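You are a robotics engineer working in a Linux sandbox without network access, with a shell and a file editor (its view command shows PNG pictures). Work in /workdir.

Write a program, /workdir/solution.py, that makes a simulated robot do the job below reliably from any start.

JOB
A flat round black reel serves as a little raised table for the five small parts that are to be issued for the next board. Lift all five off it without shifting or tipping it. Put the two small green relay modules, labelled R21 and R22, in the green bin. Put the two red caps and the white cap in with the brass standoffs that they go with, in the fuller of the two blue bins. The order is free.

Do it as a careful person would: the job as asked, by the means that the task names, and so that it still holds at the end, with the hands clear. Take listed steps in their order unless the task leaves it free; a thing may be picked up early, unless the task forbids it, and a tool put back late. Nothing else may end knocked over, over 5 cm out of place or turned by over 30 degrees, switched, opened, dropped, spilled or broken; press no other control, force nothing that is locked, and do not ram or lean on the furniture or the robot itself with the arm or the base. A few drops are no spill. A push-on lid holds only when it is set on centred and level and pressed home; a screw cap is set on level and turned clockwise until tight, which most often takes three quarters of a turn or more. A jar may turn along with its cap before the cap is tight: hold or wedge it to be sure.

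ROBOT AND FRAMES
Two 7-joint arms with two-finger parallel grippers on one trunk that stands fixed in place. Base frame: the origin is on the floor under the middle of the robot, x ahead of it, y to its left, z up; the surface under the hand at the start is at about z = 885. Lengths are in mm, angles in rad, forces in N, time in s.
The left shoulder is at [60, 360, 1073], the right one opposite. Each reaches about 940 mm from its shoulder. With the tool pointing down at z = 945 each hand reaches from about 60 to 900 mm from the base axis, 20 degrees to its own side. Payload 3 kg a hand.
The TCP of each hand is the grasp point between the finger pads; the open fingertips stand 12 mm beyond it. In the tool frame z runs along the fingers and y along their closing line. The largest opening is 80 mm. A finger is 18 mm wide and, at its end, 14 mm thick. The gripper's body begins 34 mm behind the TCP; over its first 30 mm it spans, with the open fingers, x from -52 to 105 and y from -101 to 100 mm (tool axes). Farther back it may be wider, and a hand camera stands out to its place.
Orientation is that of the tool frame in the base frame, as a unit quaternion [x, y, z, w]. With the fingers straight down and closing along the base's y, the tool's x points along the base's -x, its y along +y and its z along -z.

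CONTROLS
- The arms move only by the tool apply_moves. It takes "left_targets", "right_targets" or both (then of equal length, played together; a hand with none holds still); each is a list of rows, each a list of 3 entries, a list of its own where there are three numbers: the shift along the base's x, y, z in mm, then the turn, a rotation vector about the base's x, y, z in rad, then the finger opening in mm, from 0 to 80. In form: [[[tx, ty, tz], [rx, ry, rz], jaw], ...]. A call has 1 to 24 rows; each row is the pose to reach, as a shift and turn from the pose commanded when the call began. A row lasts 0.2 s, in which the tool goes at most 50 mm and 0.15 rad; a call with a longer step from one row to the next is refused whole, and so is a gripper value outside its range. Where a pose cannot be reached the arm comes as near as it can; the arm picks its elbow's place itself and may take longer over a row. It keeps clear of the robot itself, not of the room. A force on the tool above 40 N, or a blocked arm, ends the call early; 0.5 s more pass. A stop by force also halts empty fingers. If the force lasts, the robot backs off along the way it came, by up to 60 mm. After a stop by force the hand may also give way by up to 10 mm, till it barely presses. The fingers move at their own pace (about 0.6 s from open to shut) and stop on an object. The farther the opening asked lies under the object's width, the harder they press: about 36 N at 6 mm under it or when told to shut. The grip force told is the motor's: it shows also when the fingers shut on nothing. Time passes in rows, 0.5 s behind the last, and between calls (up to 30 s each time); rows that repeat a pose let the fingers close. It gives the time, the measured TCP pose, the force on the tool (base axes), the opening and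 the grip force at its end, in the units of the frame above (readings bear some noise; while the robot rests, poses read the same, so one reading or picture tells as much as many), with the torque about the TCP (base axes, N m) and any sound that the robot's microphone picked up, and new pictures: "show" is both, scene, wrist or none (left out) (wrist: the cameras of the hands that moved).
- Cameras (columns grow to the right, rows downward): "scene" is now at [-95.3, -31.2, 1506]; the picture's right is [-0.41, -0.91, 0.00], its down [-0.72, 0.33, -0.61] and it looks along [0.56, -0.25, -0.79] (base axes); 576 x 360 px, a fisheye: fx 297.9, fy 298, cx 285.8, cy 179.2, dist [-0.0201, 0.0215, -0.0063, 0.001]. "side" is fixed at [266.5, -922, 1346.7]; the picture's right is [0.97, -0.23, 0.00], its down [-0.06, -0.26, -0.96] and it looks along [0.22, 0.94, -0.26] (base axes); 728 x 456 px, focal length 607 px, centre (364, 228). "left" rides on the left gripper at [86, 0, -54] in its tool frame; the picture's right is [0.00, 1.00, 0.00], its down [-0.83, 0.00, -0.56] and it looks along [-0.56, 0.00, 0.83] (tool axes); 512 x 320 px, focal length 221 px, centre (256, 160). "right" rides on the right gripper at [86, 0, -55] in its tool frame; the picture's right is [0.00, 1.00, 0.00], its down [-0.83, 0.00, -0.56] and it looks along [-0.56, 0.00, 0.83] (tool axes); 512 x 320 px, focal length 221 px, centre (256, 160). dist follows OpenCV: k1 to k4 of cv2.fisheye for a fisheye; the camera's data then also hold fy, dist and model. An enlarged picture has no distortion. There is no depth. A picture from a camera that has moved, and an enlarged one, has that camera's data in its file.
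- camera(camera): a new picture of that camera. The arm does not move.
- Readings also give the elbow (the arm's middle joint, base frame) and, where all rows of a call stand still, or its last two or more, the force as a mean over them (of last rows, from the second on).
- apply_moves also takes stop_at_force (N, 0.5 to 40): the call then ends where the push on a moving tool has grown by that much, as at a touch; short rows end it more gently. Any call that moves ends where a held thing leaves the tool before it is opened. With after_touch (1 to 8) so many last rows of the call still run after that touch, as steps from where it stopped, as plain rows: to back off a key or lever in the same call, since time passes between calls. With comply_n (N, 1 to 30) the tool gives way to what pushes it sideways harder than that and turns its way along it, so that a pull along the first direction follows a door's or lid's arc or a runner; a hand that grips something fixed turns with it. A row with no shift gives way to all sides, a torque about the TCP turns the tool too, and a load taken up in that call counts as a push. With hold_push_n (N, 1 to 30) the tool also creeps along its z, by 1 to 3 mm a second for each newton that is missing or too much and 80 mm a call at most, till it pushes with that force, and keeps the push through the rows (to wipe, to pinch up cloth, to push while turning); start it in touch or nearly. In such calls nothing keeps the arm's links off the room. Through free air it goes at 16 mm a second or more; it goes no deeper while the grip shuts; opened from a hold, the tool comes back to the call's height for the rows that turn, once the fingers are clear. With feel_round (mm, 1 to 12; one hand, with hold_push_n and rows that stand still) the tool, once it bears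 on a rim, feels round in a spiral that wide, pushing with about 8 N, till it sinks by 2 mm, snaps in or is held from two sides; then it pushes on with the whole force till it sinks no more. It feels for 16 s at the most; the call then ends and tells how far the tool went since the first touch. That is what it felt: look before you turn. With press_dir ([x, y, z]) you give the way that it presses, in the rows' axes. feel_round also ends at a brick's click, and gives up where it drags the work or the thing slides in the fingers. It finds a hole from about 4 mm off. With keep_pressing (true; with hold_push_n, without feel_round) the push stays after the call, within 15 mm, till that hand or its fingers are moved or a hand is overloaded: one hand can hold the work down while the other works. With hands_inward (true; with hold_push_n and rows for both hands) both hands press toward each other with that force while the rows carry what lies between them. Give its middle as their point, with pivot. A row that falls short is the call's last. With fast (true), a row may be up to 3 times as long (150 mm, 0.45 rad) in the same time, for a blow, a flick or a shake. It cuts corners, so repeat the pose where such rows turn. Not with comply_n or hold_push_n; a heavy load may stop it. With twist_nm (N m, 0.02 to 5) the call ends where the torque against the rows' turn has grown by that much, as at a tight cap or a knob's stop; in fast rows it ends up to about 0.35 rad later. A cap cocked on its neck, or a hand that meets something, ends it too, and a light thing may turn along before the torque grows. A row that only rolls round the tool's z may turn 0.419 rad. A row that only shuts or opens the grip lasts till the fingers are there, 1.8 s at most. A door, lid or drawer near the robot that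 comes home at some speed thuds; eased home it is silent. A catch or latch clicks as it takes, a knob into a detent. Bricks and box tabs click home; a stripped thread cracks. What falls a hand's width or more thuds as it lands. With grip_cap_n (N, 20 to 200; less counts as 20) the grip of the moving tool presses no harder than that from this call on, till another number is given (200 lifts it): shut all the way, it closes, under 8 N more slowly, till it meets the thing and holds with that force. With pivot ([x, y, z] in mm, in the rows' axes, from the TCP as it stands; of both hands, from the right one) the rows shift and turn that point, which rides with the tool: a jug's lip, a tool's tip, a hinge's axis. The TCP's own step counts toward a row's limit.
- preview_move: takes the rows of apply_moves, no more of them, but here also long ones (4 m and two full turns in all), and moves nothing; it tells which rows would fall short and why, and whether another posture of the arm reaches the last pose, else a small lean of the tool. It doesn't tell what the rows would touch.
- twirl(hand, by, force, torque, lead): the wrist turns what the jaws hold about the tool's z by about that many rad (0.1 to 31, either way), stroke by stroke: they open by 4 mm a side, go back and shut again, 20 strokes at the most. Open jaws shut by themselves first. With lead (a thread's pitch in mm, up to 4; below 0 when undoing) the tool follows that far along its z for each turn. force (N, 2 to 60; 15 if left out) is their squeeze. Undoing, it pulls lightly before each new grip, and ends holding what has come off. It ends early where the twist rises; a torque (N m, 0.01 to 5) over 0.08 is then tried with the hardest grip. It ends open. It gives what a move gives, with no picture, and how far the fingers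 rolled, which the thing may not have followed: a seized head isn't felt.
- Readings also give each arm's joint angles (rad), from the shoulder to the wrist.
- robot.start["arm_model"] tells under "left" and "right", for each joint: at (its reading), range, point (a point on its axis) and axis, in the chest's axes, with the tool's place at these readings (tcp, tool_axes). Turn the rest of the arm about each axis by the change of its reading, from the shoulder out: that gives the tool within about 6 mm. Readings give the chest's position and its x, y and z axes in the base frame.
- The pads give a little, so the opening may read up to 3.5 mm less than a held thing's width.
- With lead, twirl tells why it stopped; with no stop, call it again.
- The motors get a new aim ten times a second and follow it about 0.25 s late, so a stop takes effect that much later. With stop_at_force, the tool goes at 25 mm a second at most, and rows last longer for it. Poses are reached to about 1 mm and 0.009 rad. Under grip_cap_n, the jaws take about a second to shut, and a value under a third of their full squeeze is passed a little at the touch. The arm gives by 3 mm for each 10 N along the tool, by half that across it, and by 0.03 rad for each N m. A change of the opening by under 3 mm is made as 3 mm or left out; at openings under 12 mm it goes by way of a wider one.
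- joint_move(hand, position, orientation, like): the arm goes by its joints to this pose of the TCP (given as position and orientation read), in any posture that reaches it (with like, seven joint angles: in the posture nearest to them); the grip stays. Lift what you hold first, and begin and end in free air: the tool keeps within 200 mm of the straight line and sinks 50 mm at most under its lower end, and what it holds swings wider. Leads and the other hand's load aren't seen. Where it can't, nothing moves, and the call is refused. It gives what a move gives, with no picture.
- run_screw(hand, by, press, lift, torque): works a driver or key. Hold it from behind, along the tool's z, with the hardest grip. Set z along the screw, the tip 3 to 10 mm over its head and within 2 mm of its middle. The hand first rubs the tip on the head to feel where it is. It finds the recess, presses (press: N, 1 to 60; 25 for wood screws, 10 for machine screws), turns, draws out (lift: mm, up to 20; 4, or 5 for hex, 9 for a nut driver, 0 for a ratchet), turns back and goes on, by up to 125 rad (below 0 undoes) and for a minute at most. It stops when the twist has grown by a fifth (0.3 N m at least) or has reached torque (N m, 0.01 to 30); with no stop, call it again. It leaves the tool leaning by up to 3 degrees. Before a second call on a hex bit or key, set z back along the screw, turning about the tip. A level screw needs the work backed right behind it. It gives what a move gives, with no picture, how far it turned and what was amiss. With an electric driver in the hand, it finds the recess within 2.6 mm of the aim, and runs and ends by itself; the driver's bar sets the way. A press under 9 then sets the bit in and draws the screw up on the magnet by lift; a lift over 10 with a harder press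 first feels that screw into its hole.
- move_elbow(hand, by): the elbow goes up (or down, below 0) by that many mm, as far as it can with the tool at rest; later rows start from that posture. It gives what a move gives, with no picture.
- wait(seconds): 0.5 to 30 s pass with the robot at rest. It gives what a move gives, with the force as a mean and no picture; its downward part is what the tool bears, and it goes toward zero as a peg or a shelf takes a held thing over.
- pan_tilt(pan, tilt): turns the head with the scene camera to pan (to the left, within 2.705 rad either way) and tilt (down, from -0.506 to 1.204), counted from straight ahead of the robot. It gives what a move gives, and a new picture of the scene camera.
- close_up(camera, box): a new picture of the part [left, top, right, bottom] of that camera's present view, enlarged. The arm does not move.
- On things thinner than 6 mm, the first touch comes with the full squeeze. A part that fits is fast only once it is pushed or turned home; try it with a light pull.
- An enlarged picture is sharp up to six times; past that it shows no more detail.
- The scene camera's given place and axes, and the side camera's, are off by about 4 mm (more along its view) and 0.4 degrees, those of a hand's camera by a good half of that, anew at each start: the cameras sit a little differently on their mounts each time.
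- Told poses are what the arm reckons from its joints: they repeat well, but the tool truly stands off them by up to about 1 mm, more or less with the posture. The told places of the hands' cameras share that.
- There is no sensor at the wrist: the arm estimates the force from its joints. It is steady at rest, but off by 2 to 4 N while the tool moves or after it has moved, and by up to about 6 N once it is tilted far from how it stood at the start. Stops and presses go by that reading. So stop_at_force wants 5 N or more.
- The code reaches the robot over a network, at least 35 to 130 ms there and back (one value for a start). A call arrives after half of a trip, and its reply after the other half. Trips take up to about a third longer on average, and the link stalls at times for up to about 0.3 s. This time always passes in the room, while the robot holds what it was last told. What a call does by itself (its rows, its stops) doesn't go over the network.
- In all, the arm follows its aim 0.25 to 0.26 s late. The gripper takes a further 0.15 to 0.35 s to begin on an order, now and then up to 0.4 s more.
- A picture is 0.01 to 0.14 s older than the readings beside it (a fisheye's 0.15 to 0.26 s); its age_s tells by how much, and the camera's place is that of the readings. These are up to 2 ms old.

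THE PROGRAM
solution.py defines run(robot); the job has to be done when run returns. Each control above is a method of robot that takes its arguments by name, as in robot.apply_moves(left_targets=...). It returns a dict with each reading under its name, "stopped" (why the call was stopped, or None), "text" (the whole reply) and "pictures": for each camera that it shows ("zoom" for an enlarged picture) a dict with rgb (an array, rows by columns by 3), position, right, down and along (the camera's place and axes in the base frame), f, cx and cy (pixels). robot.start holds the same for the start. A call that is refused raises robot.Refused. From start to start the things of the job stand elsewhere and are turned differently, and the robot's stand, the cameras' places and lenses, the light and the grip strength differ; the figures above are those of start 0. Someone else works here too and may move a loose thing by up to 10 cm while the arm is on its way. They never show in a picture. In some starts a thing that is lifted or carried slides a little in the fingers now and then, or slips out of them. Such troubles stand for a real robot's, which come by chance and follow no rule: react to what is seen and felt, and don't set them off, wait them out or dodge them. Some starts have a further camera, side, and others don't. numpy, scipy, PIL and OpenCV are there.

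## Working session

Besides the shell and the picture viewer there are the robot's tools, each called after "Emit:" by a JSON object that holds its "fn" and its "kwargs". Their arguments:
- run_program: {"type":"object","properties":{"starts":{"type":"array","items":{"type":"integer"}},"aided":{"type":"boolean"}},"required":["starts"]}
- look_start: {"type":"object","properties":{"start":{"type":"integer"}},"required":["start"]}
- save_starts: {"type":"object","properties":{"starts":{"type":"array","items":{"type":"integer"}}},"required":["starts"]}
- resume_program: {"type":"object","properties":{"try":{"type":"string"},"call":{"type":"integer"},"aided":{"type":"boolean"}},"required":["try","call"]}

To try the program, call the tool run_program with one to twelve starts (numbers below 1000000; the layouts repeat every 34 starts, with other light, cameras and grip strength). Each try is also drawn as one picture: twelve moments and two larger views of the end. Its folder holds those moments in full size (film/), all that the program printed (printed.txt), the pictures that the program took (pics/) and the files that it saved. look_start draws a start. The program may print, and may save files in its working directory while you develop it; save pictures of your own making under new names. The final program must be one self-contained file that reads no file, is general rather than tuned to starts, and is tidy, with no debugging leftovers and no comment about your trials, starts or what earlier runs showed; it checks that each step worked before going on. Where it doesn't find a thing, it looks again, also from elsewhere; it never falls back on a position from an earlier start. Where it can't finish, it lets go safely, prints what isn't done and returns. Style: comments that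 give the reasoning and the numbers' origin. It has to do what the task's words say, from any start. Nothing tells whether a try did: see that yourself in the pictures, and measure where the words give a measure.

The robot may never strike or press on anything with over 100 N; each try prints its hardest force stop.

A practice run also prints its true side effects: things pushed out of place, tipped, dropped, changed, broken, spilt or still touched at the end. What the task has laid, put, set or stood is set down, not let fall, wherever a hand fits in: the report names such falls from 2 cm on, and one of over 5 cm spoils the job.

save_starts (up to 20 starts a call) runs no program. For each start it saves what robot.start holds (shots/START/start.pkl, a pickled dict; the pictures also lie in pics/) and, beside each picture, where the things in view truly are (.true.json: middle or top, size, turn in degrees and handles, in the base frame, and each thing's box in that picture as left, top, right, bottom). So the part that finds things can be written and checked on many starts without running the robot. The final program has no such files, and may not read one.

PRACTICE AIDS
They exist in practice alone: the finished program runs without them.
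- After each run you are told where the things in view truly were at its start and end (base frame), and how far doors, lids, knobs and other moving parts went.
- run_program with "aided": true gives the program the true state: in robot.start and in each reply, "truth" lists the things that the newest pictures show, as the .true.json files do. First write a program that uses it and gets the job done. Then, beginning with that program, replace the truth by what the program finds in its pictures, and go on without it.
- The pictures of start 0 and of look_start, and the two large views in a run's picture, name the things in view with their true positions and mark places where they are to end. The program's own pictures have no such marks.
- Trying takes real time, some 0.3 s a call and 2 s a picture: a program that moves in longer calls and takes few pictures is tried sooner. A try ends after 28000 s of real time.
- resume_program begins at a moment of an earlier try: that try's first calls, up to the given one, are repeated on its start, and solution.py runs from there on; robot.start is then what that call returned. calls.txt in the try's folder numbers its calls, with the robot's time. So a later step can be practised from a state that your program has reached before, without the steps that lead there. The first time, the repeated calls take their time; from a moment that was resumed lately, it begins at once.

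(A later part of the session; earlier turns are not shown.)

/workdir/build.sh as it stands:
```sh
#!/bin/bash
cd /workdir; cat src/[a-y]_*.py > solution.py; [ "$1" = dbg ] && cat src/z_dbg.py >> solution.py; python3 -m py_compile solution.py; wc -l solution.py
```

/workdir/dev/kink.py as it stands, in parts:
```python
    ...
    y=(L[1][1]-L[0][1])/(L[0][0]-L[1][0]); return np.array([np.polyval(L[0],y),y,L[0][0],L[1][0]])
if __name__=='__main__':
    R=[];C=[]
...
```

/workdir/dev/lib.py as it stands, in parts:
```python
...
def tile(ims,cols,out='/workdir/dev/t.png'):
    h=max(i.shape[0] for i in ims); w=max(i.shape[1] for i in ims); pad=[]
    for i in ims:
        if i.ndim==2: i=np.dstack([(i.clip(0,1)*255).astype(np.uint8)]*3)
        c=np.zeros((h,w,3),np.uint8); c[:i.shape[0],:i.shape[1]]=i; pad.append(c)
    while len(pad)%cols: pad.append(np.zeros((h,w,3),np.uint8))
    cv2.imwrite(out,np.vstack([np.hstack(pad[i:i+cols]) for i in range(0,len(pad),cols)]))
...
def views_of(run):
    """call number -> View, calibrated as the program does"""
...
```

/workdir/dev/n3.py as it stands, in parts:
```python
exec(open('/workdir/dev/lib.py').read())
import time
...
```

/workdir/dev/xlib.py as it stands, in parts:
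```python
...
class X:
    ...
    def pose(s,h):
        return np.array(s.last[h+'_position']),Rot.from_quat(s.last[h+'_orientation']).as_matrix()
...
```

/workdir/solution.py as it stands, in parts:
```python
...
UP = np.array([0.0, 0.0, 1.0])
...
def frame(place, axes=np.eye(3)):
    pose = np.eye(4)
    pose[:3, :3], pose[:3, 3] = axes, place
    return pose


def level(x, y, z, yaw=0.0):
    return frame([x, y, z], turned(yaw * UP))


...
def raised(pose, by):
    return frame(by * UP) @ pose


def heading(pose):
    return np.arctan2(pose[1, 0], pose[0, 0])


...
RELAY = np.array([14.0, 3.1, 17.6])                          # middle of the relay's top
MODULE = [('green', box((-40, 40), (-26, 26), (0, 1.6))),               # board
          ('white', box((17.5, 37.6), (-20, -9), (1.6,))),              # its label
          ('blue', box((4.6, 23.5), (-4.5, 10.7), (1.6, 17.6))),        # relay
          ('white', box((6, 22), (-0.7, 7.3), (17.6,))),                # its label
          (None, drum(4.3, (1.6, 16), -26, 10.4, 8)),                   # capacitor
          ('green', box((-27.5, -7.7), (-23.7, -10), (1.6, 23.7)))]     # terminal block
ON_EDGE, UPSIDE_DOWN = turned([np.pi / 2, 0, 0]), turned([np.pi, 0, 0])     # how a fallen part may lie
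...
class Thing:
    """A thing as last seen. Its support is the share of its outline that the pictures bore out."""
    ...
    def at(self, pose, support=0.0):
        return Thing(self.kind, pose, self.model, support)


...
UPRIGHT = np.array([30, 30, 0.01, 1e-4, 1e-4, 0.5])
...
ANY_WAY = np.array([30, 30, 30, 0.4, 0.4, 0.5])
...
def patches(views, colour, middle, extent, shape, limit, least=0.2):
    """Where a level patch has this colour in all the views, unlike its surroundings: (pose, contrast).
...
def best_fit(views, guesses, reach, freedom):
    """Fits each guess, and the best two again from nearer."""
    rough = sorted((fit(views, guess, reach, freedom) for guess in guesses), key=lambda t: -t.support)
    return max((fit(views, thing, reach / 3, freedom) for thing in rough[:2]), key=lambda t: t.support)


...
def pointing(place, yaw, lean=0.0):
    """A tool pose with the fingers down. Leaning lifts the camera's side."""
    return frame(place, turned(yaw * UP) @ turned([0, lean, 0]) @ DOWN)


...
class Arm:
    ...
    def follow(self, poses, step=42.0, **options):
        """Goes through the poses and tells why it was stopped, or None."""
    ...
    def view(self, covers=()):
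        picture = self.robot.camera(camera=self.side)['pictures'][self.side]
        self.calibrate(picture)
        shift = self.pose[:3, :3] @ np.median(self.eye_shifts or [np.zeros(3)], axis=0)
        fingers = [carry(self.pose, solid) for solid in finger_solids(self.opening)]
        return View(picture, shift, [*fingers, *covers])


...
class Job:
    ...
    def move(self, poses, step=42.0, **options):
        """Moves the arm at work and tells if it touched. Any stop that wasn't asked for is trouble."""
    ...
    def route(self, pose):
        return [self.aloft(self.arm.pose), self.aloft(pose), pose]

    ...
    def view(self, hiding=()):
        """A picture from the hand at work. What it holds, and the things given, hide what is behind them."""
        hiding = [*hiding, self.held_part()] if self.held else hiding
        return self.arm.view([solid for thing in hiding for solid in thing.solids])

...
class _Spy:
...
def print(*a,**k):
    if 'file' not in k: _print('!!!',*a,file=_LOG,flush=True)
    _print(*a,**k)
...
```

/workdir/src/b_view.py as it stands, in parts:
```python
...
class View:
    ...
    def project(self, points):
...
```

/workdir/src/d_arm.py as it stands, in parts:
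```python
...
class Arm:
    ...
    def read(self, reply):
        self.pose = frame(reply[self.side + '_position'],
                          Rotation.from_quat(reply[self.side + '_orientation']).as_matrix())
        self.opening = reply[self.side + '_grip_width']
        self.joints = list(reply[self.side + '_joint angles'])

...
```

Emit:
{"fn": "run_program", "kwargs": {"starts": [0,1,3,4,15,17,26,30], "aided": true}}

```text
start 0: the program ran to its end; ended at 409 s after 234 calls; force stops 0; side effects: none; picture: runs/033_start0/film.png
truly, at the start (base frame, mm): relay module middle [405.0, -53.0, 977.0], turned -90.0 degrees; green pass bin top [326.0, 60.0, 888.0], turned -95.0 degrees; relay module middle [405.0, -147.0, 977.0], turned -90.0 degrees; red dust cap middle [325.0, -40.0, 974.0], turned -90.0 degrees; white dust cap middle [300.0, -100.0, 974.0], turned -90.0 degrees; red dust cap middle [325.0, -160.0, 974.0], turned -90.0 degrees; component reel middle [370.0, -100.0, 958.0], turned -90.0 degrees; freshly soldered board middle [590.0, 200.0, 890.0], turned -90.0 degrees; amber standoff driver middle [573.0, -270.0, 913.0], turned -180.0 degrees; steel screw middle [589.0, -9.0, 891.0], turned -53.0 degrees; driver spindle middle [555.0, -155.0, 916.0], slid to -0.0 (shut 0.0, open 8.0); steel screw middle [610.0, -9.0, 891.0], turned -29.0 degrees; green pass bin middle [326.0, 59.0, 907.0], turned -95.0 degrees; hexagon socket middle [555.0, -131.0, 916.0], turned to 0.0 degrees (shut 0.0, open 360.0); grey screw dish middle [612.0, -30.0, 892.0], turned -90.0 degrees; steel screw middle [588.0, -45.0, 891.0], turned -41.0 degrees
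truly, at the end (base frame, mm): relay module middle [405.0, -54.0, 977.0], turned -90.0 degrees; green pass bin top [326.0, 60.0, 888.0], turned -95.0 degrees; relay module middle [326.0, 92.0, 912.0], turned -33.0 degrees; red dust cap middle [897.0, -93.0, 929.0], turned -101.0 degrees; white dust cap middle [855.0, -80.0, 934.0], turned -97.0 degrees; red dust cap middle [835.0, -143.0, 938.0], turned -33.0 degrees; component reel middle [370.0, -100.0, 958.0], turned -90.0 degrees; route card middle [520.0, 650.0, 886.0], turned -90.0 degrees; orange driver cord middle [557.0, -739.0, 892.0]; front right spare board standoff middle [631.0, -657.0, 917.0], turned to 0.0 degrees (shut 0.0, open 1440.0)
truly, parts that move: driver spindle slides from 0 (shut) to 8 (open) mm: -0 at the start, -0 to -0 on the way, -0 at the end; hexagon socket turns from 0 (shut) to 360 (open) degrees: 0 at the start, 0 to 0 on the way, 0 at the end; front left spare board standoff turns from 0 (shut) to 1440 (open) degrees: 0 at the start, 0 to 0 on the way, 0 at the end; second row left spare board standoff turns from 0 (shut) to 1440 (open) degrees: 1440 at the start, 1440 to 1440 on the way, 1440 at the end; left edge near spare board standoff turns from 0 (shut) to 1440 (open) degrees: 1440 at the start, 1440 to 1440 on the way, 1440 at the end; front right spare board standoff turns from 0 (shut) to 1440 (open) degrees: 0 at the start, 0 to 0 on the way, 0 at the end
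Trying again: the module slipped out of the fingers.
Trying again: no part can be gripped as they lie.
Trying again: no part can be gripped as they lie.
Trying again: no part can be gripped as they lie.
Trying again: no part can be gripped as they lie.
Trying again: no part can be gripped as they lie.
Trying again: no part can be gripped as they lie.
Trying again: no part can be gripped as they lie.
Trying again: no part can be gripped as they lie.
Trying again: no part can be gripped as they lie.
Trying again: no part can be gripped as they lie.
Not done: 1 of 2 module(s) seen in the green bin.

start 1: the program ran to its end; ended at 669 s after 439 calls; force stops 0; side effects: module was dropped, not set down; relay module was let fall 15 cm into its place; picture: runs/033_start1/film.png
truly, at the start (base frame, mm): relay module middle [405.0, -103.0, 977.0], turned -90.0 degrees; green pass bin top [425.0, 55.0, 888.0], turned 71.0 degrees; relay module middle [405.0, -197.0, 977.0], turned -90.0 degrees; red dust cap middle [325.0, -90.0, 974.0], turned -90.0 degrees; white dust cap middle [300.0, -150.0, 974.0], turned -90.0 degrees; red dust cap middle [325.0, -210.0, 974.0], turned -90.0 degrees; component reel middle [370.0, -150.0, 958.0], turned -90.0 degrees; amber standoff driver middle [573.0, -320.0, 913.0], turned 180.0 degrees; green pass bin middle [425.0, 56.0, 907.0], turned 71.0 degrees; front left spare board standoff middle [634.0, -553.0, 917.0], turned to 0.0 degrees (shut 0.0, open 1440.0); driver spindle middle [555.0, -206.0, 916.0], slid to -0.0 (shut 0.0, open 8.0); freshly soldered board middle [590.0, 150.0, 890.0], turned -90.0 degrees; hexagon socket middle [555.0, -181.0, 916.0], turned to 0.0 degrees (shut 0.0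, open 360.0); left edge near spare board standoff middle [726.0, -492.0, 914.0], turned to 1440.0 degrees (shut 0.0, open 1440.0); flux cleaner pot middle [370.0, -150.0, 918.0], turned -90.0 degrees; steel screw middle [613.0, -95.0, 891.0], turned -41.0 degrees
truly, at the end (base frame, mm): relay module middle [430.0, 73.0, 900.0], turned 161.0 degrees; green pass bin top [425.0, 55.0, 888.0], turned 71.0 degrees; relay module middle [477.0, -44.0, 893.0], turned -113.0 degrees; red dust cap middle [857.0, -125.0, 934.0], turned -90.0 degrees; white dust cap middle [860.0, -168.0, 946.0], turned -91.0 degrees; red dust cap middle [889.0, -130.0, 929.0], turned -67.0 degrees; component reel middle [370.0, -150.0, 958.0], turned -90.0 degrees; route card middle [520.0, 600.0, 886.0], turned -90.0 degrees; orange driver cord middle [557.0, -789.0, 892.0]; front right spare board standoff middle [631.0, -708.0, 917.0], turned to 0.0 degrees (shut 0.0, open 1440.0)
truly, parts that move: front left spare board standoff turns from 0 (shut) to 1440 (open) degrees: 0 at the start, 0 to 0 on the way, 0 at the end; driver spindle slides from 0 (shut) to 8 (open) mm: -0 at the start, -0 to -0 on the way, -0 at the end; hexagon socket turns from 0 (shut) to 360 (open) degrees: 0 at the start, 0 to 0 on the way, 0 at the end; left edge near spare board standoff turns from 0 (shut) to 1440 (open) degrees: 1440 at the start, 1440 to 1440 on the way, 1440 at the end; third row left spare board standoff turns from 0 (shut) to 1440 (open) degrees: 1440 at the start, 1440 to 1440 on the way, 1440 at the end; second row middle spare board standoff turns from 0 (shut) to 1440 (open) degrees: 1440 at the start, 1440 to 1440 on the way, 1440 at the end; left edge far spare board standoff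 turns from 0 (shut) to 1440 (open) degrees: 1440 at the start, 1440 to 1440 on the way, 1440 at the end; front right spare board standoff turns from 0 (shut) to 1440 (open) degrees: 0 at the start, 0 to 0 on the way, 0 at the end
Trying again: the module slipped out of the fingers.
Trying again: no part can be gripped as they lie.
Trying again: no part can be gripped as they lie.
Not done: 1 of 2 module(s) seen in the green bin.

start 3: the program ran to its end; ended at 328 s after 213 calls; force stops 0; side effects: none; picture: runs/033_start3/film.png
truly, at the start (base frame, mm): relay module middle [355.0, -3.0, 977.0], turned -90.0 degrees; green pass bin top [247.0, 164.0, 888.0], turned -28.0 degrees; relay module middle [355.0, -97.0, 977.0], turned -90.0 degrees; red dust cap middle [275.0, 10.0, 974.0], turned -90.0 degrees; main standoff bin top [811.0, -64.0, 916.0], turned -90.0 degrees; white dust cap middle [250.0, -50.0, 974.0], turned -90.0 degrees; red dust cap middle [275.0, -110.0, 974.0], turned -90.0 degrees; component reel middle [320.0, -50.0, 958.0], turned -90.0 degrees; freshly soldered board middle [540.0, 250.0, 890.0], turned -90.0 degrees; amber standoff driver middle [523.0, -220.0, 913.0], turned -180.0 degrees; bowl controller plug middle [836.0, 440.0, 1100.0], turned -90.0 degrees; front left spare board standoff middle [584.0, -453.0, 917.0], turned to 0.0 degrees (shut 0.0, open 1440.0); left edge near spare board standoff middle [676.0, -392.0, 914.0], turned to 1440.0 degrees (shut 0.0, open 1440.0); second row left spare board standoff middle [634.0, -448.0, 914.0], turned to 1440.0 degrees (shut 0.0, open 1440.0); feed rate dial middle [691.0, 442.0, 928.0], turned to -45.0 degrees (shut -45.0, open 45.0); left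 edge far spare board standoff middle [717.0, -392.0, 914.0], turned to 1440.0 degrees (shut 0.0, open 1440.0)
truly, at the end (base frame, mm): relay module middle [217.0, 183.0, 900.0], turned 62.0 degrees; green pass bin top [247.0, 164.0, 888.0], turned -28.0 degrees; relay module middle [278.0, 150.0, 900.0], turned 62.0 degrees; red dust cap middle [815.0, -21.0, 933.0], turned -84.0 degrees; main standoff bin top [811.0, -64.0, 916.0], turned -90.0 degrees; white dust cap middle [848.0, -77.0, 937.0], turned -55.0 degrees; red dust cap middle [834.0, -3.0, 925.0], turned -9.0 degrees; component reel middle [320.0, -50.0, 958.0], turned -90.0 degrees; route card middle [470.0, 700.0, 886.0], turned -90.0 degrees; orange driver cord middle [507.0, -689.0, 892.0]; antistatic brush middle [490.0, 480.0, 902.0], turned -80.0 degrees; front right spare board standoff middle [581.0, -607.0, 917.0], turned to 0.0 degrees (shut 0.0, open 1440.0); ink pad middle [590.0, 610.0, 893.0], turned -90.0 degrees; rubber stamp middle [600.0, 740.0, 924.0], turned -90.0 degrees; conveyor main switch middle [691.0, 620.0, 975.0], turned to 45.0 degrees (shut -45.0, open 45.0); second row right spare board standoff middle [634.0, -606.0, 914.0], turned to 1440.0 degrees (shut 0.0, open 1440.0)
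truly, parts that move: front left spare board standoff turns from 0 (shut) to 1440 (open) degrees: 0 at the start, 0 to 0 on the way, 0 at the end; left edge near spare board standoff turns from 0 (shut) to 1440 (open) degrees: 1440 at the start, 1440 to 1440 on the way, 1440 at the end; second row left spare board standoff turns from 0 (shut) to 1440 (open) degrees: 1440 at the start, 1440 to 1440 on the way, 1440 at the end; feed rate dial turns from -45 (shut) to 45 (open) degrees: -45 at the start, -45 to -45 on the way, -45 at the end; left edge far spare board standoff turns from 0 (shut) to 1440 (open) degrees: 1440 at the start, 1440 to 1440 on the way, 1440 at the end; third row left spare board standoff turns from 0 (shut) to 1440 (open) degrees: 1440 at the start, 1440 to 1440 on the way, 1440 at the end; driver spindle slides from 0 (shut) to 8 (open) mm: -0 at the start, -0 to -0 on the way, -0 at the end; front right spare board standoff turns from 0 (shut) to 1440 (open) degrees: 0 at the start, 0 to 0 on the way, 0 at the end
Trying again: the module slipped out of the fingers.
Trying again: the red cap is not where it was.
Done: all five parts were seen in their bins.

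start 4: the program ran to its end; ended at 437 s after 287 calls; force stops 0; side effects: none; picture: runs/033_start4/film.png
truly, at the start (base frame, mm): relay module middle [405.0, -53.0, 977.0], turned -90.0 degrees; green pass bin top [305.0, 128.0, 888.0], turned 18.0 degrees; relay module middle [405.0, -147.0, 977.0], turned -90.0 degrees; red dust cap middle [325.0, -40.0, 974.0], turned -90.0 degrees; main standoff bin top [861.0, -114.0, 916.0], turned -90.0 degrees; white dust cap middle [300.0, -100.0, 974.0], turned -90.0 degrees; red dust cap middle [325.0, -160.0, 974.0], turned -90.0 degrees; component reel middle [370.0, -100.0, 958.0], turned -90.0 degrees; amber standoff driver middle [573.0, -270.0, 913.0], turned -180.0 degrees; driver spindle middle [555.0, -155.0, 916.0], slid to -0.0 (shut 0.0, open 8.0); hexagon socket middle [555.0, -131.0, 916.0], turned to 0.0 degrees (shut 0.0, open 360.0); front left spare board standoff middle [634.0, -503.0, 917.0], turned to 0.0 degrees (shut 0.0, open 1440.0); left edge near spare board standoff middle [726.0, -442.0, 914.0], turned to 1440.0 degrees (shut 0.0, open 1440.0); second row left spare board standoff middle [684.0, -498.0, 914.0], turned to 1440.0 degrees (shut 0.0, open 1440.0); left edge far spare board standoff middle [767.0, -442.0, 914.0], turned to 1440.0 degrees (shut 0.0, open 1440.0); brass standoff middle [746.0, -144.0, 919.0], turned -30.0 degrees
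truly, at the end (base frame, mm): relay module middle [262.0, 119.0, 900.0], turned 107.0 degrees; green pass bin top [303.0, 135.0, 888.0], turned 18.0 degrees; relay module middle [326.0, 143.0, 896.0], turned 109.0 degrees; red dust cap middle [873.0, -73.0, 931.0], turned -88.0 degrees; white dust cap middle [898.0, -137.0, 945.0], turned -97.0 degrees; red dust cap middle [835.0, -141.0, 938.0], turned -176.0 degrees; component reel middle [370.0, -100.0, 958.0], turned -90.0 degrees; route card middle [520.0, 650.0, 886.0], turned -90.0 degrees; orange driver cord middle [557.0, -739.0, 892.0]; front right spare board standoff middle [631.0, -657.0, 917.0], turned to 0.0 degrees (shut 0.0, open 1440.0)
truly, parts that move: driver spindle slides from 0 (shut) to 8 (open) mm: -0 at the start, -0 to -0 on the way, -0 at the end; hexagon socket turns from 0 (shut) to 360 (open) degrees: 0 at the start, 0 to 0 on the way, 0 at the end; front left spare board standoff turns from 0 (shut) to 1440 (open) degrees: 0 at the start, 0 to 0 on the way, 0 at the end; left edge near spare board standoff turns from 0 (shut) to 1440 (open) degrees: 1440 at the start, 1440 to 1440 on the way, 1440 at the end; second row left spare board standoff turns from 0 (shut) to 1440 (open) degrees: 1440 at the start, 1440 to 1440 on the way, 1440 at the end; left edge far spare board standoff turns from 0 (shut) to 1440 (open) degrees: 1440 at the start, 1440 to 1440 on the way, 1440 at the end; third row left spare board standoff turns from 0 (shut) to 1440 (open) degrees: 1440 at the start, 1440 to 1440 on the way, 1440 at the end; front right spare board standoff turns from 0 (shut) to 1440 (open) degrees: 0 at the start, 0 to 0 on the way, 0 at the end
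Trying again: the module slipped out of the fingers.
Trying again: the module slipped out of the fingers.
Done: all five parts were seen in their bins.

start 15: the program ran to its end; ended at 427 s after 265 calls; force stops 0; side effects: none; picture: runs/033_start15/film.png
truly, at the start (base frame, mm): relay module middle [355.0, -53.0, 977.0], turned -90.0 degrees; green pass bin top [345.0, 276.0, 888.0], turned 136.0 degrees; relay module middle [355.0, -147.0, 977.0], turned -90.0 degrees; red dust cap middle [275.0, -40.0, 974.0], turned -90.0 degrees; main standoff bin top [811.0, -114.0, 916.0], turned -90.0 degrees; white dust cap middle [250.0, -100.0, 974.0], turned -90.0 degrees; red dust cap middle [275.0, -160.0, 974.0], turned -90.0 degrees; component reel middle [320.0, -100.0, 958.0], turned -90.0 degrees; amber standoff driver middle [523.0, -270.0, 913.0], turned 180.0 degrees; freshly soldered board middle [540.0, 200.0, 890.0], turned -90.0 degrees; bowl controller plug middle [836.0, 390.0, 1100.0], turned -90.0 degrees; driver spindle middle [505.0, -156.0, 916.0], slid to -0.0 (shut 0.0, open 8.0); brass standoff middle [664.0, -136.0, 923.0], turned -152.0 degrees; brass standoff middle [669.0, -118.0, 925.0], turned 65.0 degrees; feed rate dial middle [691.0, 392.0, 928.0], turned to -45.0 degrees (shut -45.0, open 45.0); hexagon socket middle [505.0, -131.0, 916.0], turned to 0.0 degrees (shut 0.0, open 360.0)
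truly, at the end (base frame, mm): relay module middle [330.0, 292.0, 900.0], turned -133.0 degrees; green pass bin top [345.0, 276.0, 888.0], turned 137.0 degrees; relay module middle [377.0, 247.0, 900.0], turned 46.0 degrees; red dust cap middle [835.0, -80.0, 931.0], turned -94.0 degrees; white dust cap middle [848.0, -127.0, 937.0], turned -76.0 degrees; red dust cap middle [790.0, -139.0, 938.0], turned -11.0 degrees; component reel middle [320.0, -100.0, 958.0], turned -90.0 degrees; route card middle [470.0, 650.0, 886.0], turned -90.0 degrees; orange driver cord middle [507.0, -739.0, 892.0]; front right spare board standoff middle [581.0, -658.0, 917.0], turned to 0.0 degrees (shut 0.0, open 1440.0); rubber stamp middle [600.0, 690.0, 924.0], turned -90.0 degrees; antistatic brush middle [490.0, 430.0, 902.0], turned -80.0 degrees; ink pad middle [590.0, 560.0, 893.0], turned -90.0 degrees; front left spare board standoff middle [584.0, -503.0, 917.0], turned to 0.0 degrees (shut 0.0, open 1440.0); second row right spare board standoff middle [634.0, -656.0, 914.0], turned to 1440.0 degrees (shut 0.0, open 1440.0)
truly, parts that move: driver spindle slides from 0 (shut) to 8 (open) mm: -0 at the start, -0 to -0 on the way, -0 at the end; feed rate dial turns from -45 (shut) to 45 (open) degrees: -45 at the start, -45 to -45 on the way, -45 at the end; hexagon socket turns from 0 (shut) to 360 (open) degrees: 0 at the start, 0 to 0 on the way, 0 at the end; left edge near spare board standoff turns from 0 (shut) to 1440 (open) degrees: 1440 at the start, 1440 to 1440 on the way, 1440 at the end; front right spare board standoff turns from 0 (shut) to 1440 (open) degrees: 0 at the start, 0 to 0 on the way, 0 at the end; second row middle spare board standoff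 turns from 0 (shut) to 1440 (open) degrees: 1440 at the start, 1440 to 1440 on the way, 1440 at the end; front left spare board standoff turns from 0 (shut) to 1440 (open) degrees: 0 at the start, 0 to 0 on the way, 0 at the end; bowl feeder switch turns from -12 (shut) to 12 (open) degrees: -12 at the start, -12 to -12 on the way, -12 at the end
Trying again: the module slipped out of the fingers.
Trying again: the module slipped out of the fingers.
Done: all five parts were seen in their bins.

start 17: the program ran to its end; ended at 325 s after 198 calls; force stops 0; side effects: none; picture: runs/033_start17/film.png
truly, at the start (base frame, mm): relay module middle [405.0, -53.0, 977.0], turned -90.0 degrees; green pass bin top [304.0, 81.0, 888.0], turned 115.0 degrees; relay module middle [405.0, -147.0, 977.0], turned -90.0 degrees; red dust cap middle [325.0, -40.0, 974.0], turned -90.0 degrees; main standoff bin top [861.0, -114.0, 916.0], turned -90.0 degrees; white dust cap middle [300.0, -100.0, 974.0], turned -90.0 degrees; red dust cap middle [325.0, -160.0, 974.0], turned -90.0 degrees; component reel middle [370.0, -100.0, 958.0], turned -90.0 degrees; amber standoff driver middle [573.0, -270.0, 913.0], turned -180.0 degrees; front left spare board standoff middle [634.0, -503.0, 917.0], turned to 0.0 degrees (shut 0.0, open 1440.0); second row left spare board standoff middle [684.0, -498.0, 914.0], turned to 1440.0 degrees (shut 0.0, open 1440.0); left edge near spare board standoff middle [726.0, -442.0, 914.0], turned to 1440.0 degrees (shut 0.0, open 1440.0); driver spindle middle [555.0, -155.0, 916.0], slid to -0.0 (shut 0.0, open 8.0); third row left spare board standoff middle [734.0, -500.0, 914.0], turned to 1440.0 degrees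 (shut 0.0, open 1440.0); left edge far spare board standoff middle [767.0, -442.0, 914.0], turned to 1440.0 degrees (shut 0.0, open 1440.0); freshly soldered board middle [590.0, 200.0, 890.0], turned -90.0 degrees
truly, at the end (base frame, mm): relay module middle [321.0, 50.0, 900.0], turned -155.0 degrees; green pass bin top [304.0, 81.0, 888.0], turned 115.0 degrees; relay module middle [295.0, 97.0, 900.0], turned -154.0 degrees; red dust cap middle [898.0, -113.0, 936.0], turned -121.0 degrees; main standoff bin top [861.0, -114.0, 916.0], turned -90.0 degrees; white dust cap middle [866.0, -139.0, 945.0], turned -93.0 degrees; red dust cap middle [877.0, -52.0, 925.0], turned -17.0 degrees; component reel middle [370.0, -100.0, 958.0], turned -90.0 degrees; route card middle [520.0, 650.0, 886.0], turned -90.0 degrees; orange driver cord middle [557.0, -739.0, 892.0]; front right spare board standoff middle [631.0, -657.0, 917.0], turned to 0.0 degrees (shut 0.0, open 1440.0)
truly, parts that move: front left spare board standoff turns from 0 (shut) to 1440 (open) degrees: 0 at the start, 0 to 0 on the way, 0 at the end; second row left spare board standoff turns from 0 (shut) to 1440 (open) degrees: 1440 at the start, 1440 to 1440 on the way, 1440 at the end; left edge near spare board standoff turns from 0 (shut) to 1440 (open) degrees: 1440 at the start, 1440 to 1440 on the way, 1440 at the end; driver spindle slides from 0 (shut) to 8 (open) mm: -0 at the start, -0 to -0 on the way, -0 at the end; third row left spare board standoff turns from 0 (shut) to 1440 (open) degrees: 1440 at the start, 1440 to 1440 on the way, 1440 at the end; left edge far spare board standoff turns from 0 (shut) to 1440 (open) degrees: 1440 at the start, 1440 to 1440 on the way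, 1440 at the end; hexagon socket turns from 0 (shut) to 360 (open) degrees: 0 at the start, 0 to 0 on the way, 0 at the end; front right spare board standoff turns from 0 (shut) to 1440 (open) degrees: 0 at the start, 0 to 0 on the way, 0 at the end
Trying again: the module slipped out of the fingers.
Done: all five parts were seen in their bins.

start 26: the program ran to its end; ended at 722 s after 439 calls; force stops 0; side effects: none; picture: runs/033_start26/film.png
truly, at the start (base frame, mm): relay module middle [455.0, -53.0, 977.0], turned -90.0 degrees; green pass bin top [426.0, 284.0, 888.0], turned -56.0 degrees; relay module middle [455.0, -147.0, 977.0], turned -90.0 degrees; red dust cap middle [375.0, -40.0, 974.0], turned -90.0 degrees; main standoff bin top [911.0, -114.0, 916.0], turned -90.0 degrees; white dust cap middle [350.0, -100.0, 974.0], turned -90.0 degrees; red dust cap middle [375.0, -160.0, 974.0], turned -90.0 degrees; component reel middle [420.0, -100.0, 958.0], turned -90.0 degrees; amber standoff driver middle [623.0, -270.0, 913.0], turned -180.0 degrees; front left spare board standoff middle [684.0, -503.0, 917.0], turned to 0.0 degrees (shut 0.0, open 1440.0); driver spindle middle [605.0, -155.0, 916.0], slid to -0.0 (shut 0.0, open 8.0); second row left spare board standoff middle [734.0, -498.0, 914.0], turned to 1440.0 degrees (shut 0.0, open 1440.0); left edge near spare board standoff middle [776.0, -442.0, 914.0], turned to 1440.0 degrees (shut 0.0, open 1440.0); hexagon socket middle [605.0, -131.0, 916.0], turned to 0.0 degrees (shut 0.0, open 360.0); third row left spare board standoff middle [784.0, -500.0, 914.0], turned to 1440.0 degrees (shut 0.0, open 1440.0); left edge far spare board standoff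 middle [817.0, -442.0, 914.0], turned to 1440.0 degrees (shut 0.0, open 1440.0)
truly, at the end (base frame, mm): relay module middle [433.0, 254.0, 900.0], turned 124.0 degrees; green pass bin top [426.0, 284.0, 888.0], turned -56.0 degrees; relay module middle [419.0, 301.0, 897.0], turned 37.0 degrees; red dust cap middle [913.0, -81.0, 937.0], turned -85.0 degrees; white dust cap middle [909.0, -109.0, 946.0], turned -92.0 degrees; red dust cap middle [889.0, -142.0, 939.0], turned 21.0 degrees; component reel middle [420.0, -101.0, 958.0], turned -90.0 degrees; route card middle [570.0, 650.0, 886.0], turned -90.0 degrees
truly, parts that move: front left spare board standoff turns from 0 (shut) to 1440 (open) degrees: 0 at the start, 0 to 0 on the way, 0 at the end; driver spindle slides from 0 (shut) to 8 (open) mm: -0 at the start, -0 to -0 on the way, -0 at the end; second row left spare board standoff turns from 0 (shut) to 1440 (open) degrees: 1440 at the start, 1440 to 1440 on the way, 1440 at the end; left edge near spare board standoff turns from 0 (shut) to 1440 (open) degrees: 1440 at the start, 1440 to 1440 on the way, 1440 at the end; hexagon socket turns from 0 (shut) to 360 (open) degrees: 0 at the start, 0 to 0 on the way, 0 at the end; third row left spare board standoff turns from 0 (shut) to 1440 (open) degrees: 1440 at the start, 1440 to 1440 on the way, 1440 at the end; left edge far spare board standoff turns from 0 (shut) to 1440 (open) degrees: 1440 at the start, 1440 to 1440 on the way, 1440 at the end; second row middle spare board standoff turns from 0 (shut) to 1440 (open) degrees: 1440 at the start, 1440 to 1440 on the way, 1440 at the end
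Trying again: the module slipped out of the fingers.
Trying again: the module slipped out of the fingers.
Trying again: the arm fell short of its aim.
Done: all five parts were seen in their bins.

start 30: the program ran to its end; ended at 325 s after 208 calls; force stops 0; side effects: none; picture: runs/033_start30/film.png
truly, at the start (base frame, mm): relay module middle [405.0, -53.0, 977.0], turned -90.0 degrees; green pass bin top [398.0, 241.0, 888.0], turned -11.0 degrees; relay module middle [405.0, -147.0, 977.0], turned -90.0 degrees; red dust cap middle [325.0, -40.0, 974.0], turned -90.0 degrees; main standoff bin top [861.0, -114.0, 916.0], turned -90.0 degrees; white dust cap middle [300.0, -100.0, 974.0], turned -90.0 degrees; red dust cap middle [325.0, -160.0, 974.0], turned -90.0 degrees; component reel middle [370.0, -100.0, 958.0], turned -90.0 degrees; amber standoff driver middle [573.0, -270.0, 913.0], turned 180.0 degrees; freshly soldered board middle [590.0, 200.0, 890.0], turned -90.0 degrees; steel screw middle [509.0, -9.0, 891.0], turned -29.0 degrees; steel screw middle [531.0, -9.0, 891.0], turned -5.0 degrees; steel screw middle [488.0, -9.0, 891.0], turned -53.0 degrees; green pass bin middle [400.0, 241.0, 907.0], turned -11.0 degrees; grey screw dish middle [511.0, -30.0, 892.0], turned -90.0 degrees; steel screw middle [508.0, -45.0, 891.0], turned -17.0 degrees
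truly, at the end (base frame, mm): relay module middle [420.0, 235.0, 900.0], turned -101.0 degrees; green pass bin top [398.0, 241.0, 888.0], turned -11.0 degrees; relay module middle [359.0, 249.0, 900.0], turned -101.0 degrees; red dust cap middle [860.0, -93.0, 939.0], turned -73.0 degrees; white dust cap middle [865.0, -136.0, 946.0], turned -92.0 degrees; red dust cap middle [891.0, -63.0, 928.0], turned -67.0 degrees; component reel middle [370.0, -100.0, 958.0], turned -90.0 degrees; route card middle [520.0, 650.0, 886.0], turned -90.0 degrees; orange driver cord middle [557.0, -739.0, 892.0]; front right spare board standoff middle [631.0, -658.0, 917.0], turned to 0.0 degrees (shut 0.0, open 1440.0)
truly, parts that move: driver spindle slides from 0 (shut) to 8 (open) mm: -0 at the start, -0 to -0 on the way, -0 at the end; hexagon socket turns from 0 (shut) to 360 (open) degrees: 0 at the start, 0 to 0 on the way, 0 at the end; front left spare board standoff turns from 0 (shut) to 1440 (open) degrees: 0 at the start, 0 to 0 on the way, 0 at the end; left edge near spare board standoff turns from 0 (shut) to 1440 (open) degrees: 1440 at the start, 1440 to 1440 on the way, 1440 at the end; front right spare board standoff turns from 0 (shut) to 1440 (open) degrees: 0 at the start, 0 to 0 on the way, 0 at the end; feed rate dial turns from -45 (shut) to 45 (open) degrees: -45 at the start, -45 to -45 on the way, -45 at the end; bowl feeder switch turns from -12 (shut) to 12 (open) degrees: -12 at the start, -12 to -12 on the way, -12 at the end
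Trying again: the module slipped out of the fingers.
Trying again: the module is not where it was.
Done: all five parts were seen in their bins.
```

```bash
cd /workdir && for s in 0 1; do echo == $s; grep -n "strays_near \[\] -> \[<\|plan \|!!!\|shove\|module green\|module bench\] -> \[<" runs/033_start$s/log.txt | cut -c1-170 | head -$((s==0?7:24)); done; grep -B7 "fell short" runs/033_start26/log.txt | cut -c1-170 | head -12; cat > dev/n4.py <<'E'
exec(open('/workdir/dev/lib.py').read())
import re
def near(run,pt,n,skip=0):
    V=views_of(run); out=[]
    for k,v in V.items():
        if not hasattr(v,'tool') or k<45: continue
        p=v.project(pt)
        if np.all((p>[70,50])&(p<v.size-[70,90])) and np.linalg.norm(v.eye-pt)<300: out.append((k,v,p))
    ims=[]
    for k,v,p in out[skip:][:n]:
        im=cv2.getRectSubPix(v.picture['rgb'][...,::-1].copy(),(160,130),tuple(map(float,p))); im=cv2.resize(im,None,fx=2,fy=2,interpolation=cv2.INTER_CUBIC)
        cv2.putText(im,str(k),(4,14),0,.5,(0,0,255),1); ims.append(im)
    return ims
if __name__=='__main__':
    tile(near('033_start0',np.array([326,80,912.]),2)+near('033_start1',np.array([477,-44,893.]),6),4)
E
python3 dev/n4.py
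```

```text
== 0
35:    plan [] -> <grip w15.2 [14.0, 3.1, 16.6] c0.0 y180> (25.1s)
49:!!! Trying again: the module slipped out of the fingers.
77:    find_parts [module green] -> [<module [350.7, 78.1, 914.2] y146 t100 s0.92>] 
79:    plan [] -> None (14.8s)
81:    plan [] -> <grip w18.0 [0.0, 0.0, 15.5] c0.0 y-162> (7.0s)
128:    plan [] -> None (21.6s)
130:    plan [] -> <grip w18.0 [-0.0, -0.0, 15.5] c0.0 y-132> (7.9s)
== 1
35:    plan [] -> <grip w15.2 [14.0, 3.1, 16.6] c0.0 y180> (28.6s)
49:!!! Trying again: the module slipped out of the fingers.
77:    find_parts [module green] -> [] 
84:    find_parts [module green] -> [] 
90:    find_parts [module bench] -> [<module [478.0, -44.1, 890.5] y-113 t159 s0.98>] 
91:    strays_near [] -> [<module [478.0, -44.1, 890.5] y-113 t159 s0.98>] 
93:    plan [] -> None (5.9s)
95:    plan [] -> <grip w15.2 [14.0, 3.1, 16.6] c0.0 y180> (10.6s)
122:    find_parts [module green] -> [<module [430.1, 73.6, 899.8] y161 t0 s0.86>] 
145:    plan [] -> <grip w18.0 [-0.0, -0.0, 17.4] c1.5 y-165> (12.3s)
193:    plan [] -> <grip w18.0 [-0.0, 0.0, 15.5] c0.0 y-163> (26.7s)
241:    plan [] -> <grip w18.0 [-0.0, 0.0, 17.4] c1.5 y-173> (23.8s)
294:    find_parts [module green] -> [<module [430.1, 72.8, 899.8] y161 t0 s0.83>] 
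301:    find_parts [module green] -> [<module [430.5, 72.9, 899.8] y161 t0 s0.79>] 
335:    find_parts [module bench] -> [<module [478.6, -44.9, 894.4] y-114 t159 s0.77>] 
336:    strays_near [] -> [<module [478.6, -44.9, 894.4] y-114 t159 s0.77>] 
338:    plan [] -> None (4.6s)
340:    shove [] -> False 
341:!!! Trying again: no part can be gripped as they lie.
368:    find_parts [module green] -> [<module [430.3, 73.2, 899.8] y162 t0 s0.77>] 
375:    find_parts [module green] -> [<module [430.6, 72.7, 899.8] y161 t0 s0.80>] 
409:    find_parts [module bench] -> [<module [478.0, -44.4, 893.4] y-114 t159 s0.76>] 
410:    strays_near [] -> [<module [478.0, -44.4, 893.4] y-114 t159 s0.76>] 
412:    plan [] -> None (3.3s)
#161 camera
    find_parts [module bench] -> [<module [480.6, 111.9, 892.9] y-172 t160 s0.97>] 
    strays_near [] -> [<module [480.6, 111.9, 892.9] y-172 t160 s0.97>] 
#162 elbow [424.3, 16.0, 1040.3] [1.035, -0.087, -0.239, 2.279, 0.014, 0.848, -3.384]
    plan [] -> <grip w52.0 [-20.0, 0.0, -3.0] c4.0 y174> (6.2s)
#164 273s r [494, 83, 1040] w=64.0 
#165 277s r [543, 130, 1039] w=64.0 
!!! Trying again: the arm fell short of its aim.
```

View /workdir/dev/t.png

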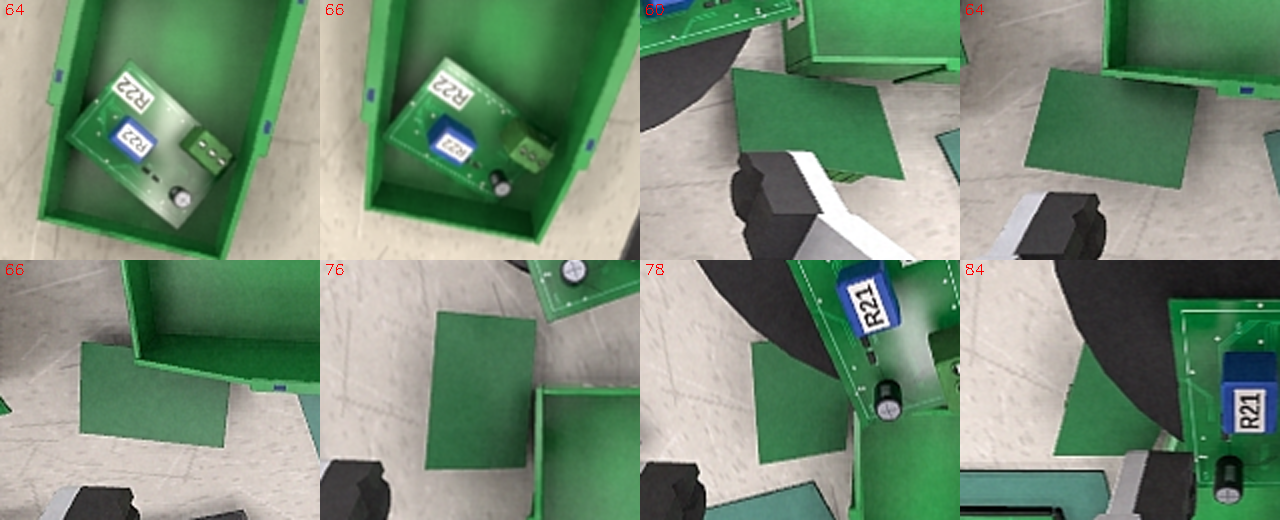

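```bash
cd /workdir && ./build.sh dbg && cat >> solution.py <<'E'

def run(robot):
    global _LOG
    _LOG=open('log.txt','w'); robot=_Spy(robot)
    job=Job(robot); arm=job.arm; arm.jaw=0.0
    way=np.array([0.8,-0.6,0]); yaw=np.arctan2(way[1],way[0])
    top=pointing([484,-52,885+12+5],yaw,0.25)
    job.move(job.route(raised(top,45)))
    print(job.move([top],3,stop_at_force=6),arm.pose[:3,3])
    print(arm.follow([frame(50*way)@arm.pose],5,hold_push_n=5),arm.pose[:3,3])
    arm.aim=arm.pose
    job.move([raised(arm.pose,120)]); job.view()
E
tail -2 runs/033_start1/calls.txt; cat > dev/n5.py <<'E'
exec(open('/workdir/dev/lib.py').read())
V=views_of('033_start0'); views=[V[64],V[66]]
print([(t['centre'],t['yaw'],t['tilt']) for t in V[64].truth if t['name']=='relay module'])
model=[(None if c=='green' else c,p) for c,p in MODULE]; floor=np.array([326,60,888.])
turns=[level(0,0,0,y) for y in np.arange(12)*np.pi/6]
def d(t): return np.round(t.middle),round(np.degrees(heading(t.pose))),round(np.degrees(np.arccos(t.pose[2,2]))),round(t.support,2),round(t.foot)
for seed,c in patches(views[:1],'blue',floor+13*UP,95,(0,0,9),4,0.06):
    flat=[Thing('module',seed@t@frame([*-RELAY[:2],-13]),model) for t in turns]
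    edge=[flat[0].at(seed@t@frame([0,0,16],ON_EDGE)@frame(-RELAY*[1,1,.5])) for t in turns]
    print(seed[:3,3],c,d(best_fit(views,flat,9,UPRIGHT)),d(best_fit(views,flat,12,ANY_WAY)),d(best_fit(views,edge,12,ANY_WAY)))
E
python3 dev/n5.py
```

```text
1332 solution.py
438 664.6 s preview_move
439 668.5 s apply_moves
[([405.0, -54.0, 977.0], -90.0, 0), ([326.0, 92.0, 912.0], -33.0, 16)]
[342.   86.5 901. ] 0.19957735 (array([326.,  92., 900.]), -35, 0, np.float64(0.47), 888) (array([327.,  91., 910.]), -31, 10, np.float64(0.83), 895) (array([345.,  72., 912.]), 149, 98, np.float64(0.8), 884)
```

Emit:
{"fn": "resume_program", "kwargs": {"try": "033_start1", "call": 439, "aided": true}}

```text
start 1: the program ran to its end; ended at 681 s after 5 calls; force stops 0; side effects: reel was pushed out of place; reel was to be left alone; picture: runs/034_start1/film.png
truly, at the start (base frame, mm): relay module middle [405.0, -103.0, 977.0], turned -90.0 degrees; green pass bin top [425.0, 55.0, 888.0], turned 71.0 degrees; relay module middle [405.0, -197.0, 977.0], turned -90.0 degrees; red dust cap middle [325.0, -90.0, 974.0], turned -90.0 degrees; white dust cap middle [300.0, -150.0, 974.0], turned -90.0 degrees; red dust cap middle [325.0, -210.0, 974.0], turned -90.0 degrees; component reel middle [370.0, -150.0, 958.0], turned -90.0 degrees; amber standoff driver middle [573.0, -320.0, 913.0], turned 180.0 degrees; green pass bin middle [425.0, 56.0, 907.0], turned 71.0 degrees; front left spare board standoff middle [634.0, -553.0, 917.0], turned to 0.0 degrees (shut 0.0, open 1440.0); driver spindle middle [555.0, -206.0, 916.0], slid to -0.0 (shut 0.0, open 8.0); freshly soldered board middle [590.0, 150.0, 890.0], turned -90.0 degrees; hexagon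 socket middle [555.0, -181.0, 916.0], turned to 0.0 degrees (shut 0.0, open 360.0); left edge near spare board standoff middle [726.0, -492.0, 914.0], turned to 1440.0 degrees (shut 0.0, open 1440.0); flux cleaner pot middle [370.0, -150.0, 918.0], turned -90.0 degrees; steel screw middle [613.0, -95.0, 891.0], turned -41.0 degrees
truly, at the end (base frame, mm): relay module middle [430.0, 74.0, 900.0], turned 161.0 degrees; green pass bin top [425.0, 55.0, 888.0], turned 71.0 degrees; relay module middle [486.0, -13.0, 893.0], turned -106.0 degrees; red dust cap middle [857.0, -125.0, 934.0], turned -90.0 degrees; white dust cap middle [860.0, -168.0, 946.0], turned -91.0 degrees; red dust cap middle [889.0, -130.0, 929.0], turned -67.0 degrees; component reel middle [479.0, -141.0, 926.0], turned -111.0 degrees; hexagon socket middle [555.0, -181.0, 916.0], turned to 0.0 degrees (shut 0.0, open 360.0); steel screw middle [613.0, -95.0, 891.0], turned -41.0 degrees; steel screw middle [614.0, -59.0, 891.0], turned -53.0 degrees; driver spindle middle [555.0, -206.0, 916.0], slid to -0.0 (shut 0.0, open 8.0); steel screw middle [634.0, -95.0, 891.0], turned -17.0 degrees; steel screw middle [635.0, -59.0, 891.0], turned -29.0 degrees; grey screw dish middle [637.0, -80.0, 892.0], turned -90.0 degrees; steel screw middle [657.0, -60.0, 891.0], turned -5.0 degrees; steel screw middle [656.0, -96.0, 891.0], turned 7.0 degrees
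truly, parts that move: front left spare board standoff turns from 0 (shut) to 1440 (open) degrees: 0 at the start, 0 to 0 on the way, 0 at the end; driver spindle slides from 0 (shut) to 8 (open) mm: -0 at the start, -0 to -0 on the way, -0 at the end; hexagon socket turns from 0 (shut) to 360 (open) degrees: 0 at the start, 0 to 0 on the way, 0 at the end; left edge near spare board standoff turns from 0 (shut) to 1440 (open) degrees: 1440 at the start, 1440 to 1440 on the way, 1440 at the end; third row left spare board standoff turns from 0 (shut) to 1440 (open) degrees: 1440 at the start, 1440 to 1440 on the way, 1440 at the end; second row middle spare board standoff turns from 0 (shut) to 1440 (open) degrees: 1440 at the start, 1440 to 1440 on the way, 1440 at the end; left edge far spare board standoff turns from 0 (shut) to 1440 (open) degrees: 1440 at the start, 1440 to 1440 on the way, 1440 at the end; front right spare board standoff turns from 0 (shut) to 1440 (open) degrees: 0 at the start, 0 to 0 on the way, 0 at the end
True [484.7 -52.6 926.3]
None [519.3 -78.5 899.7]
```

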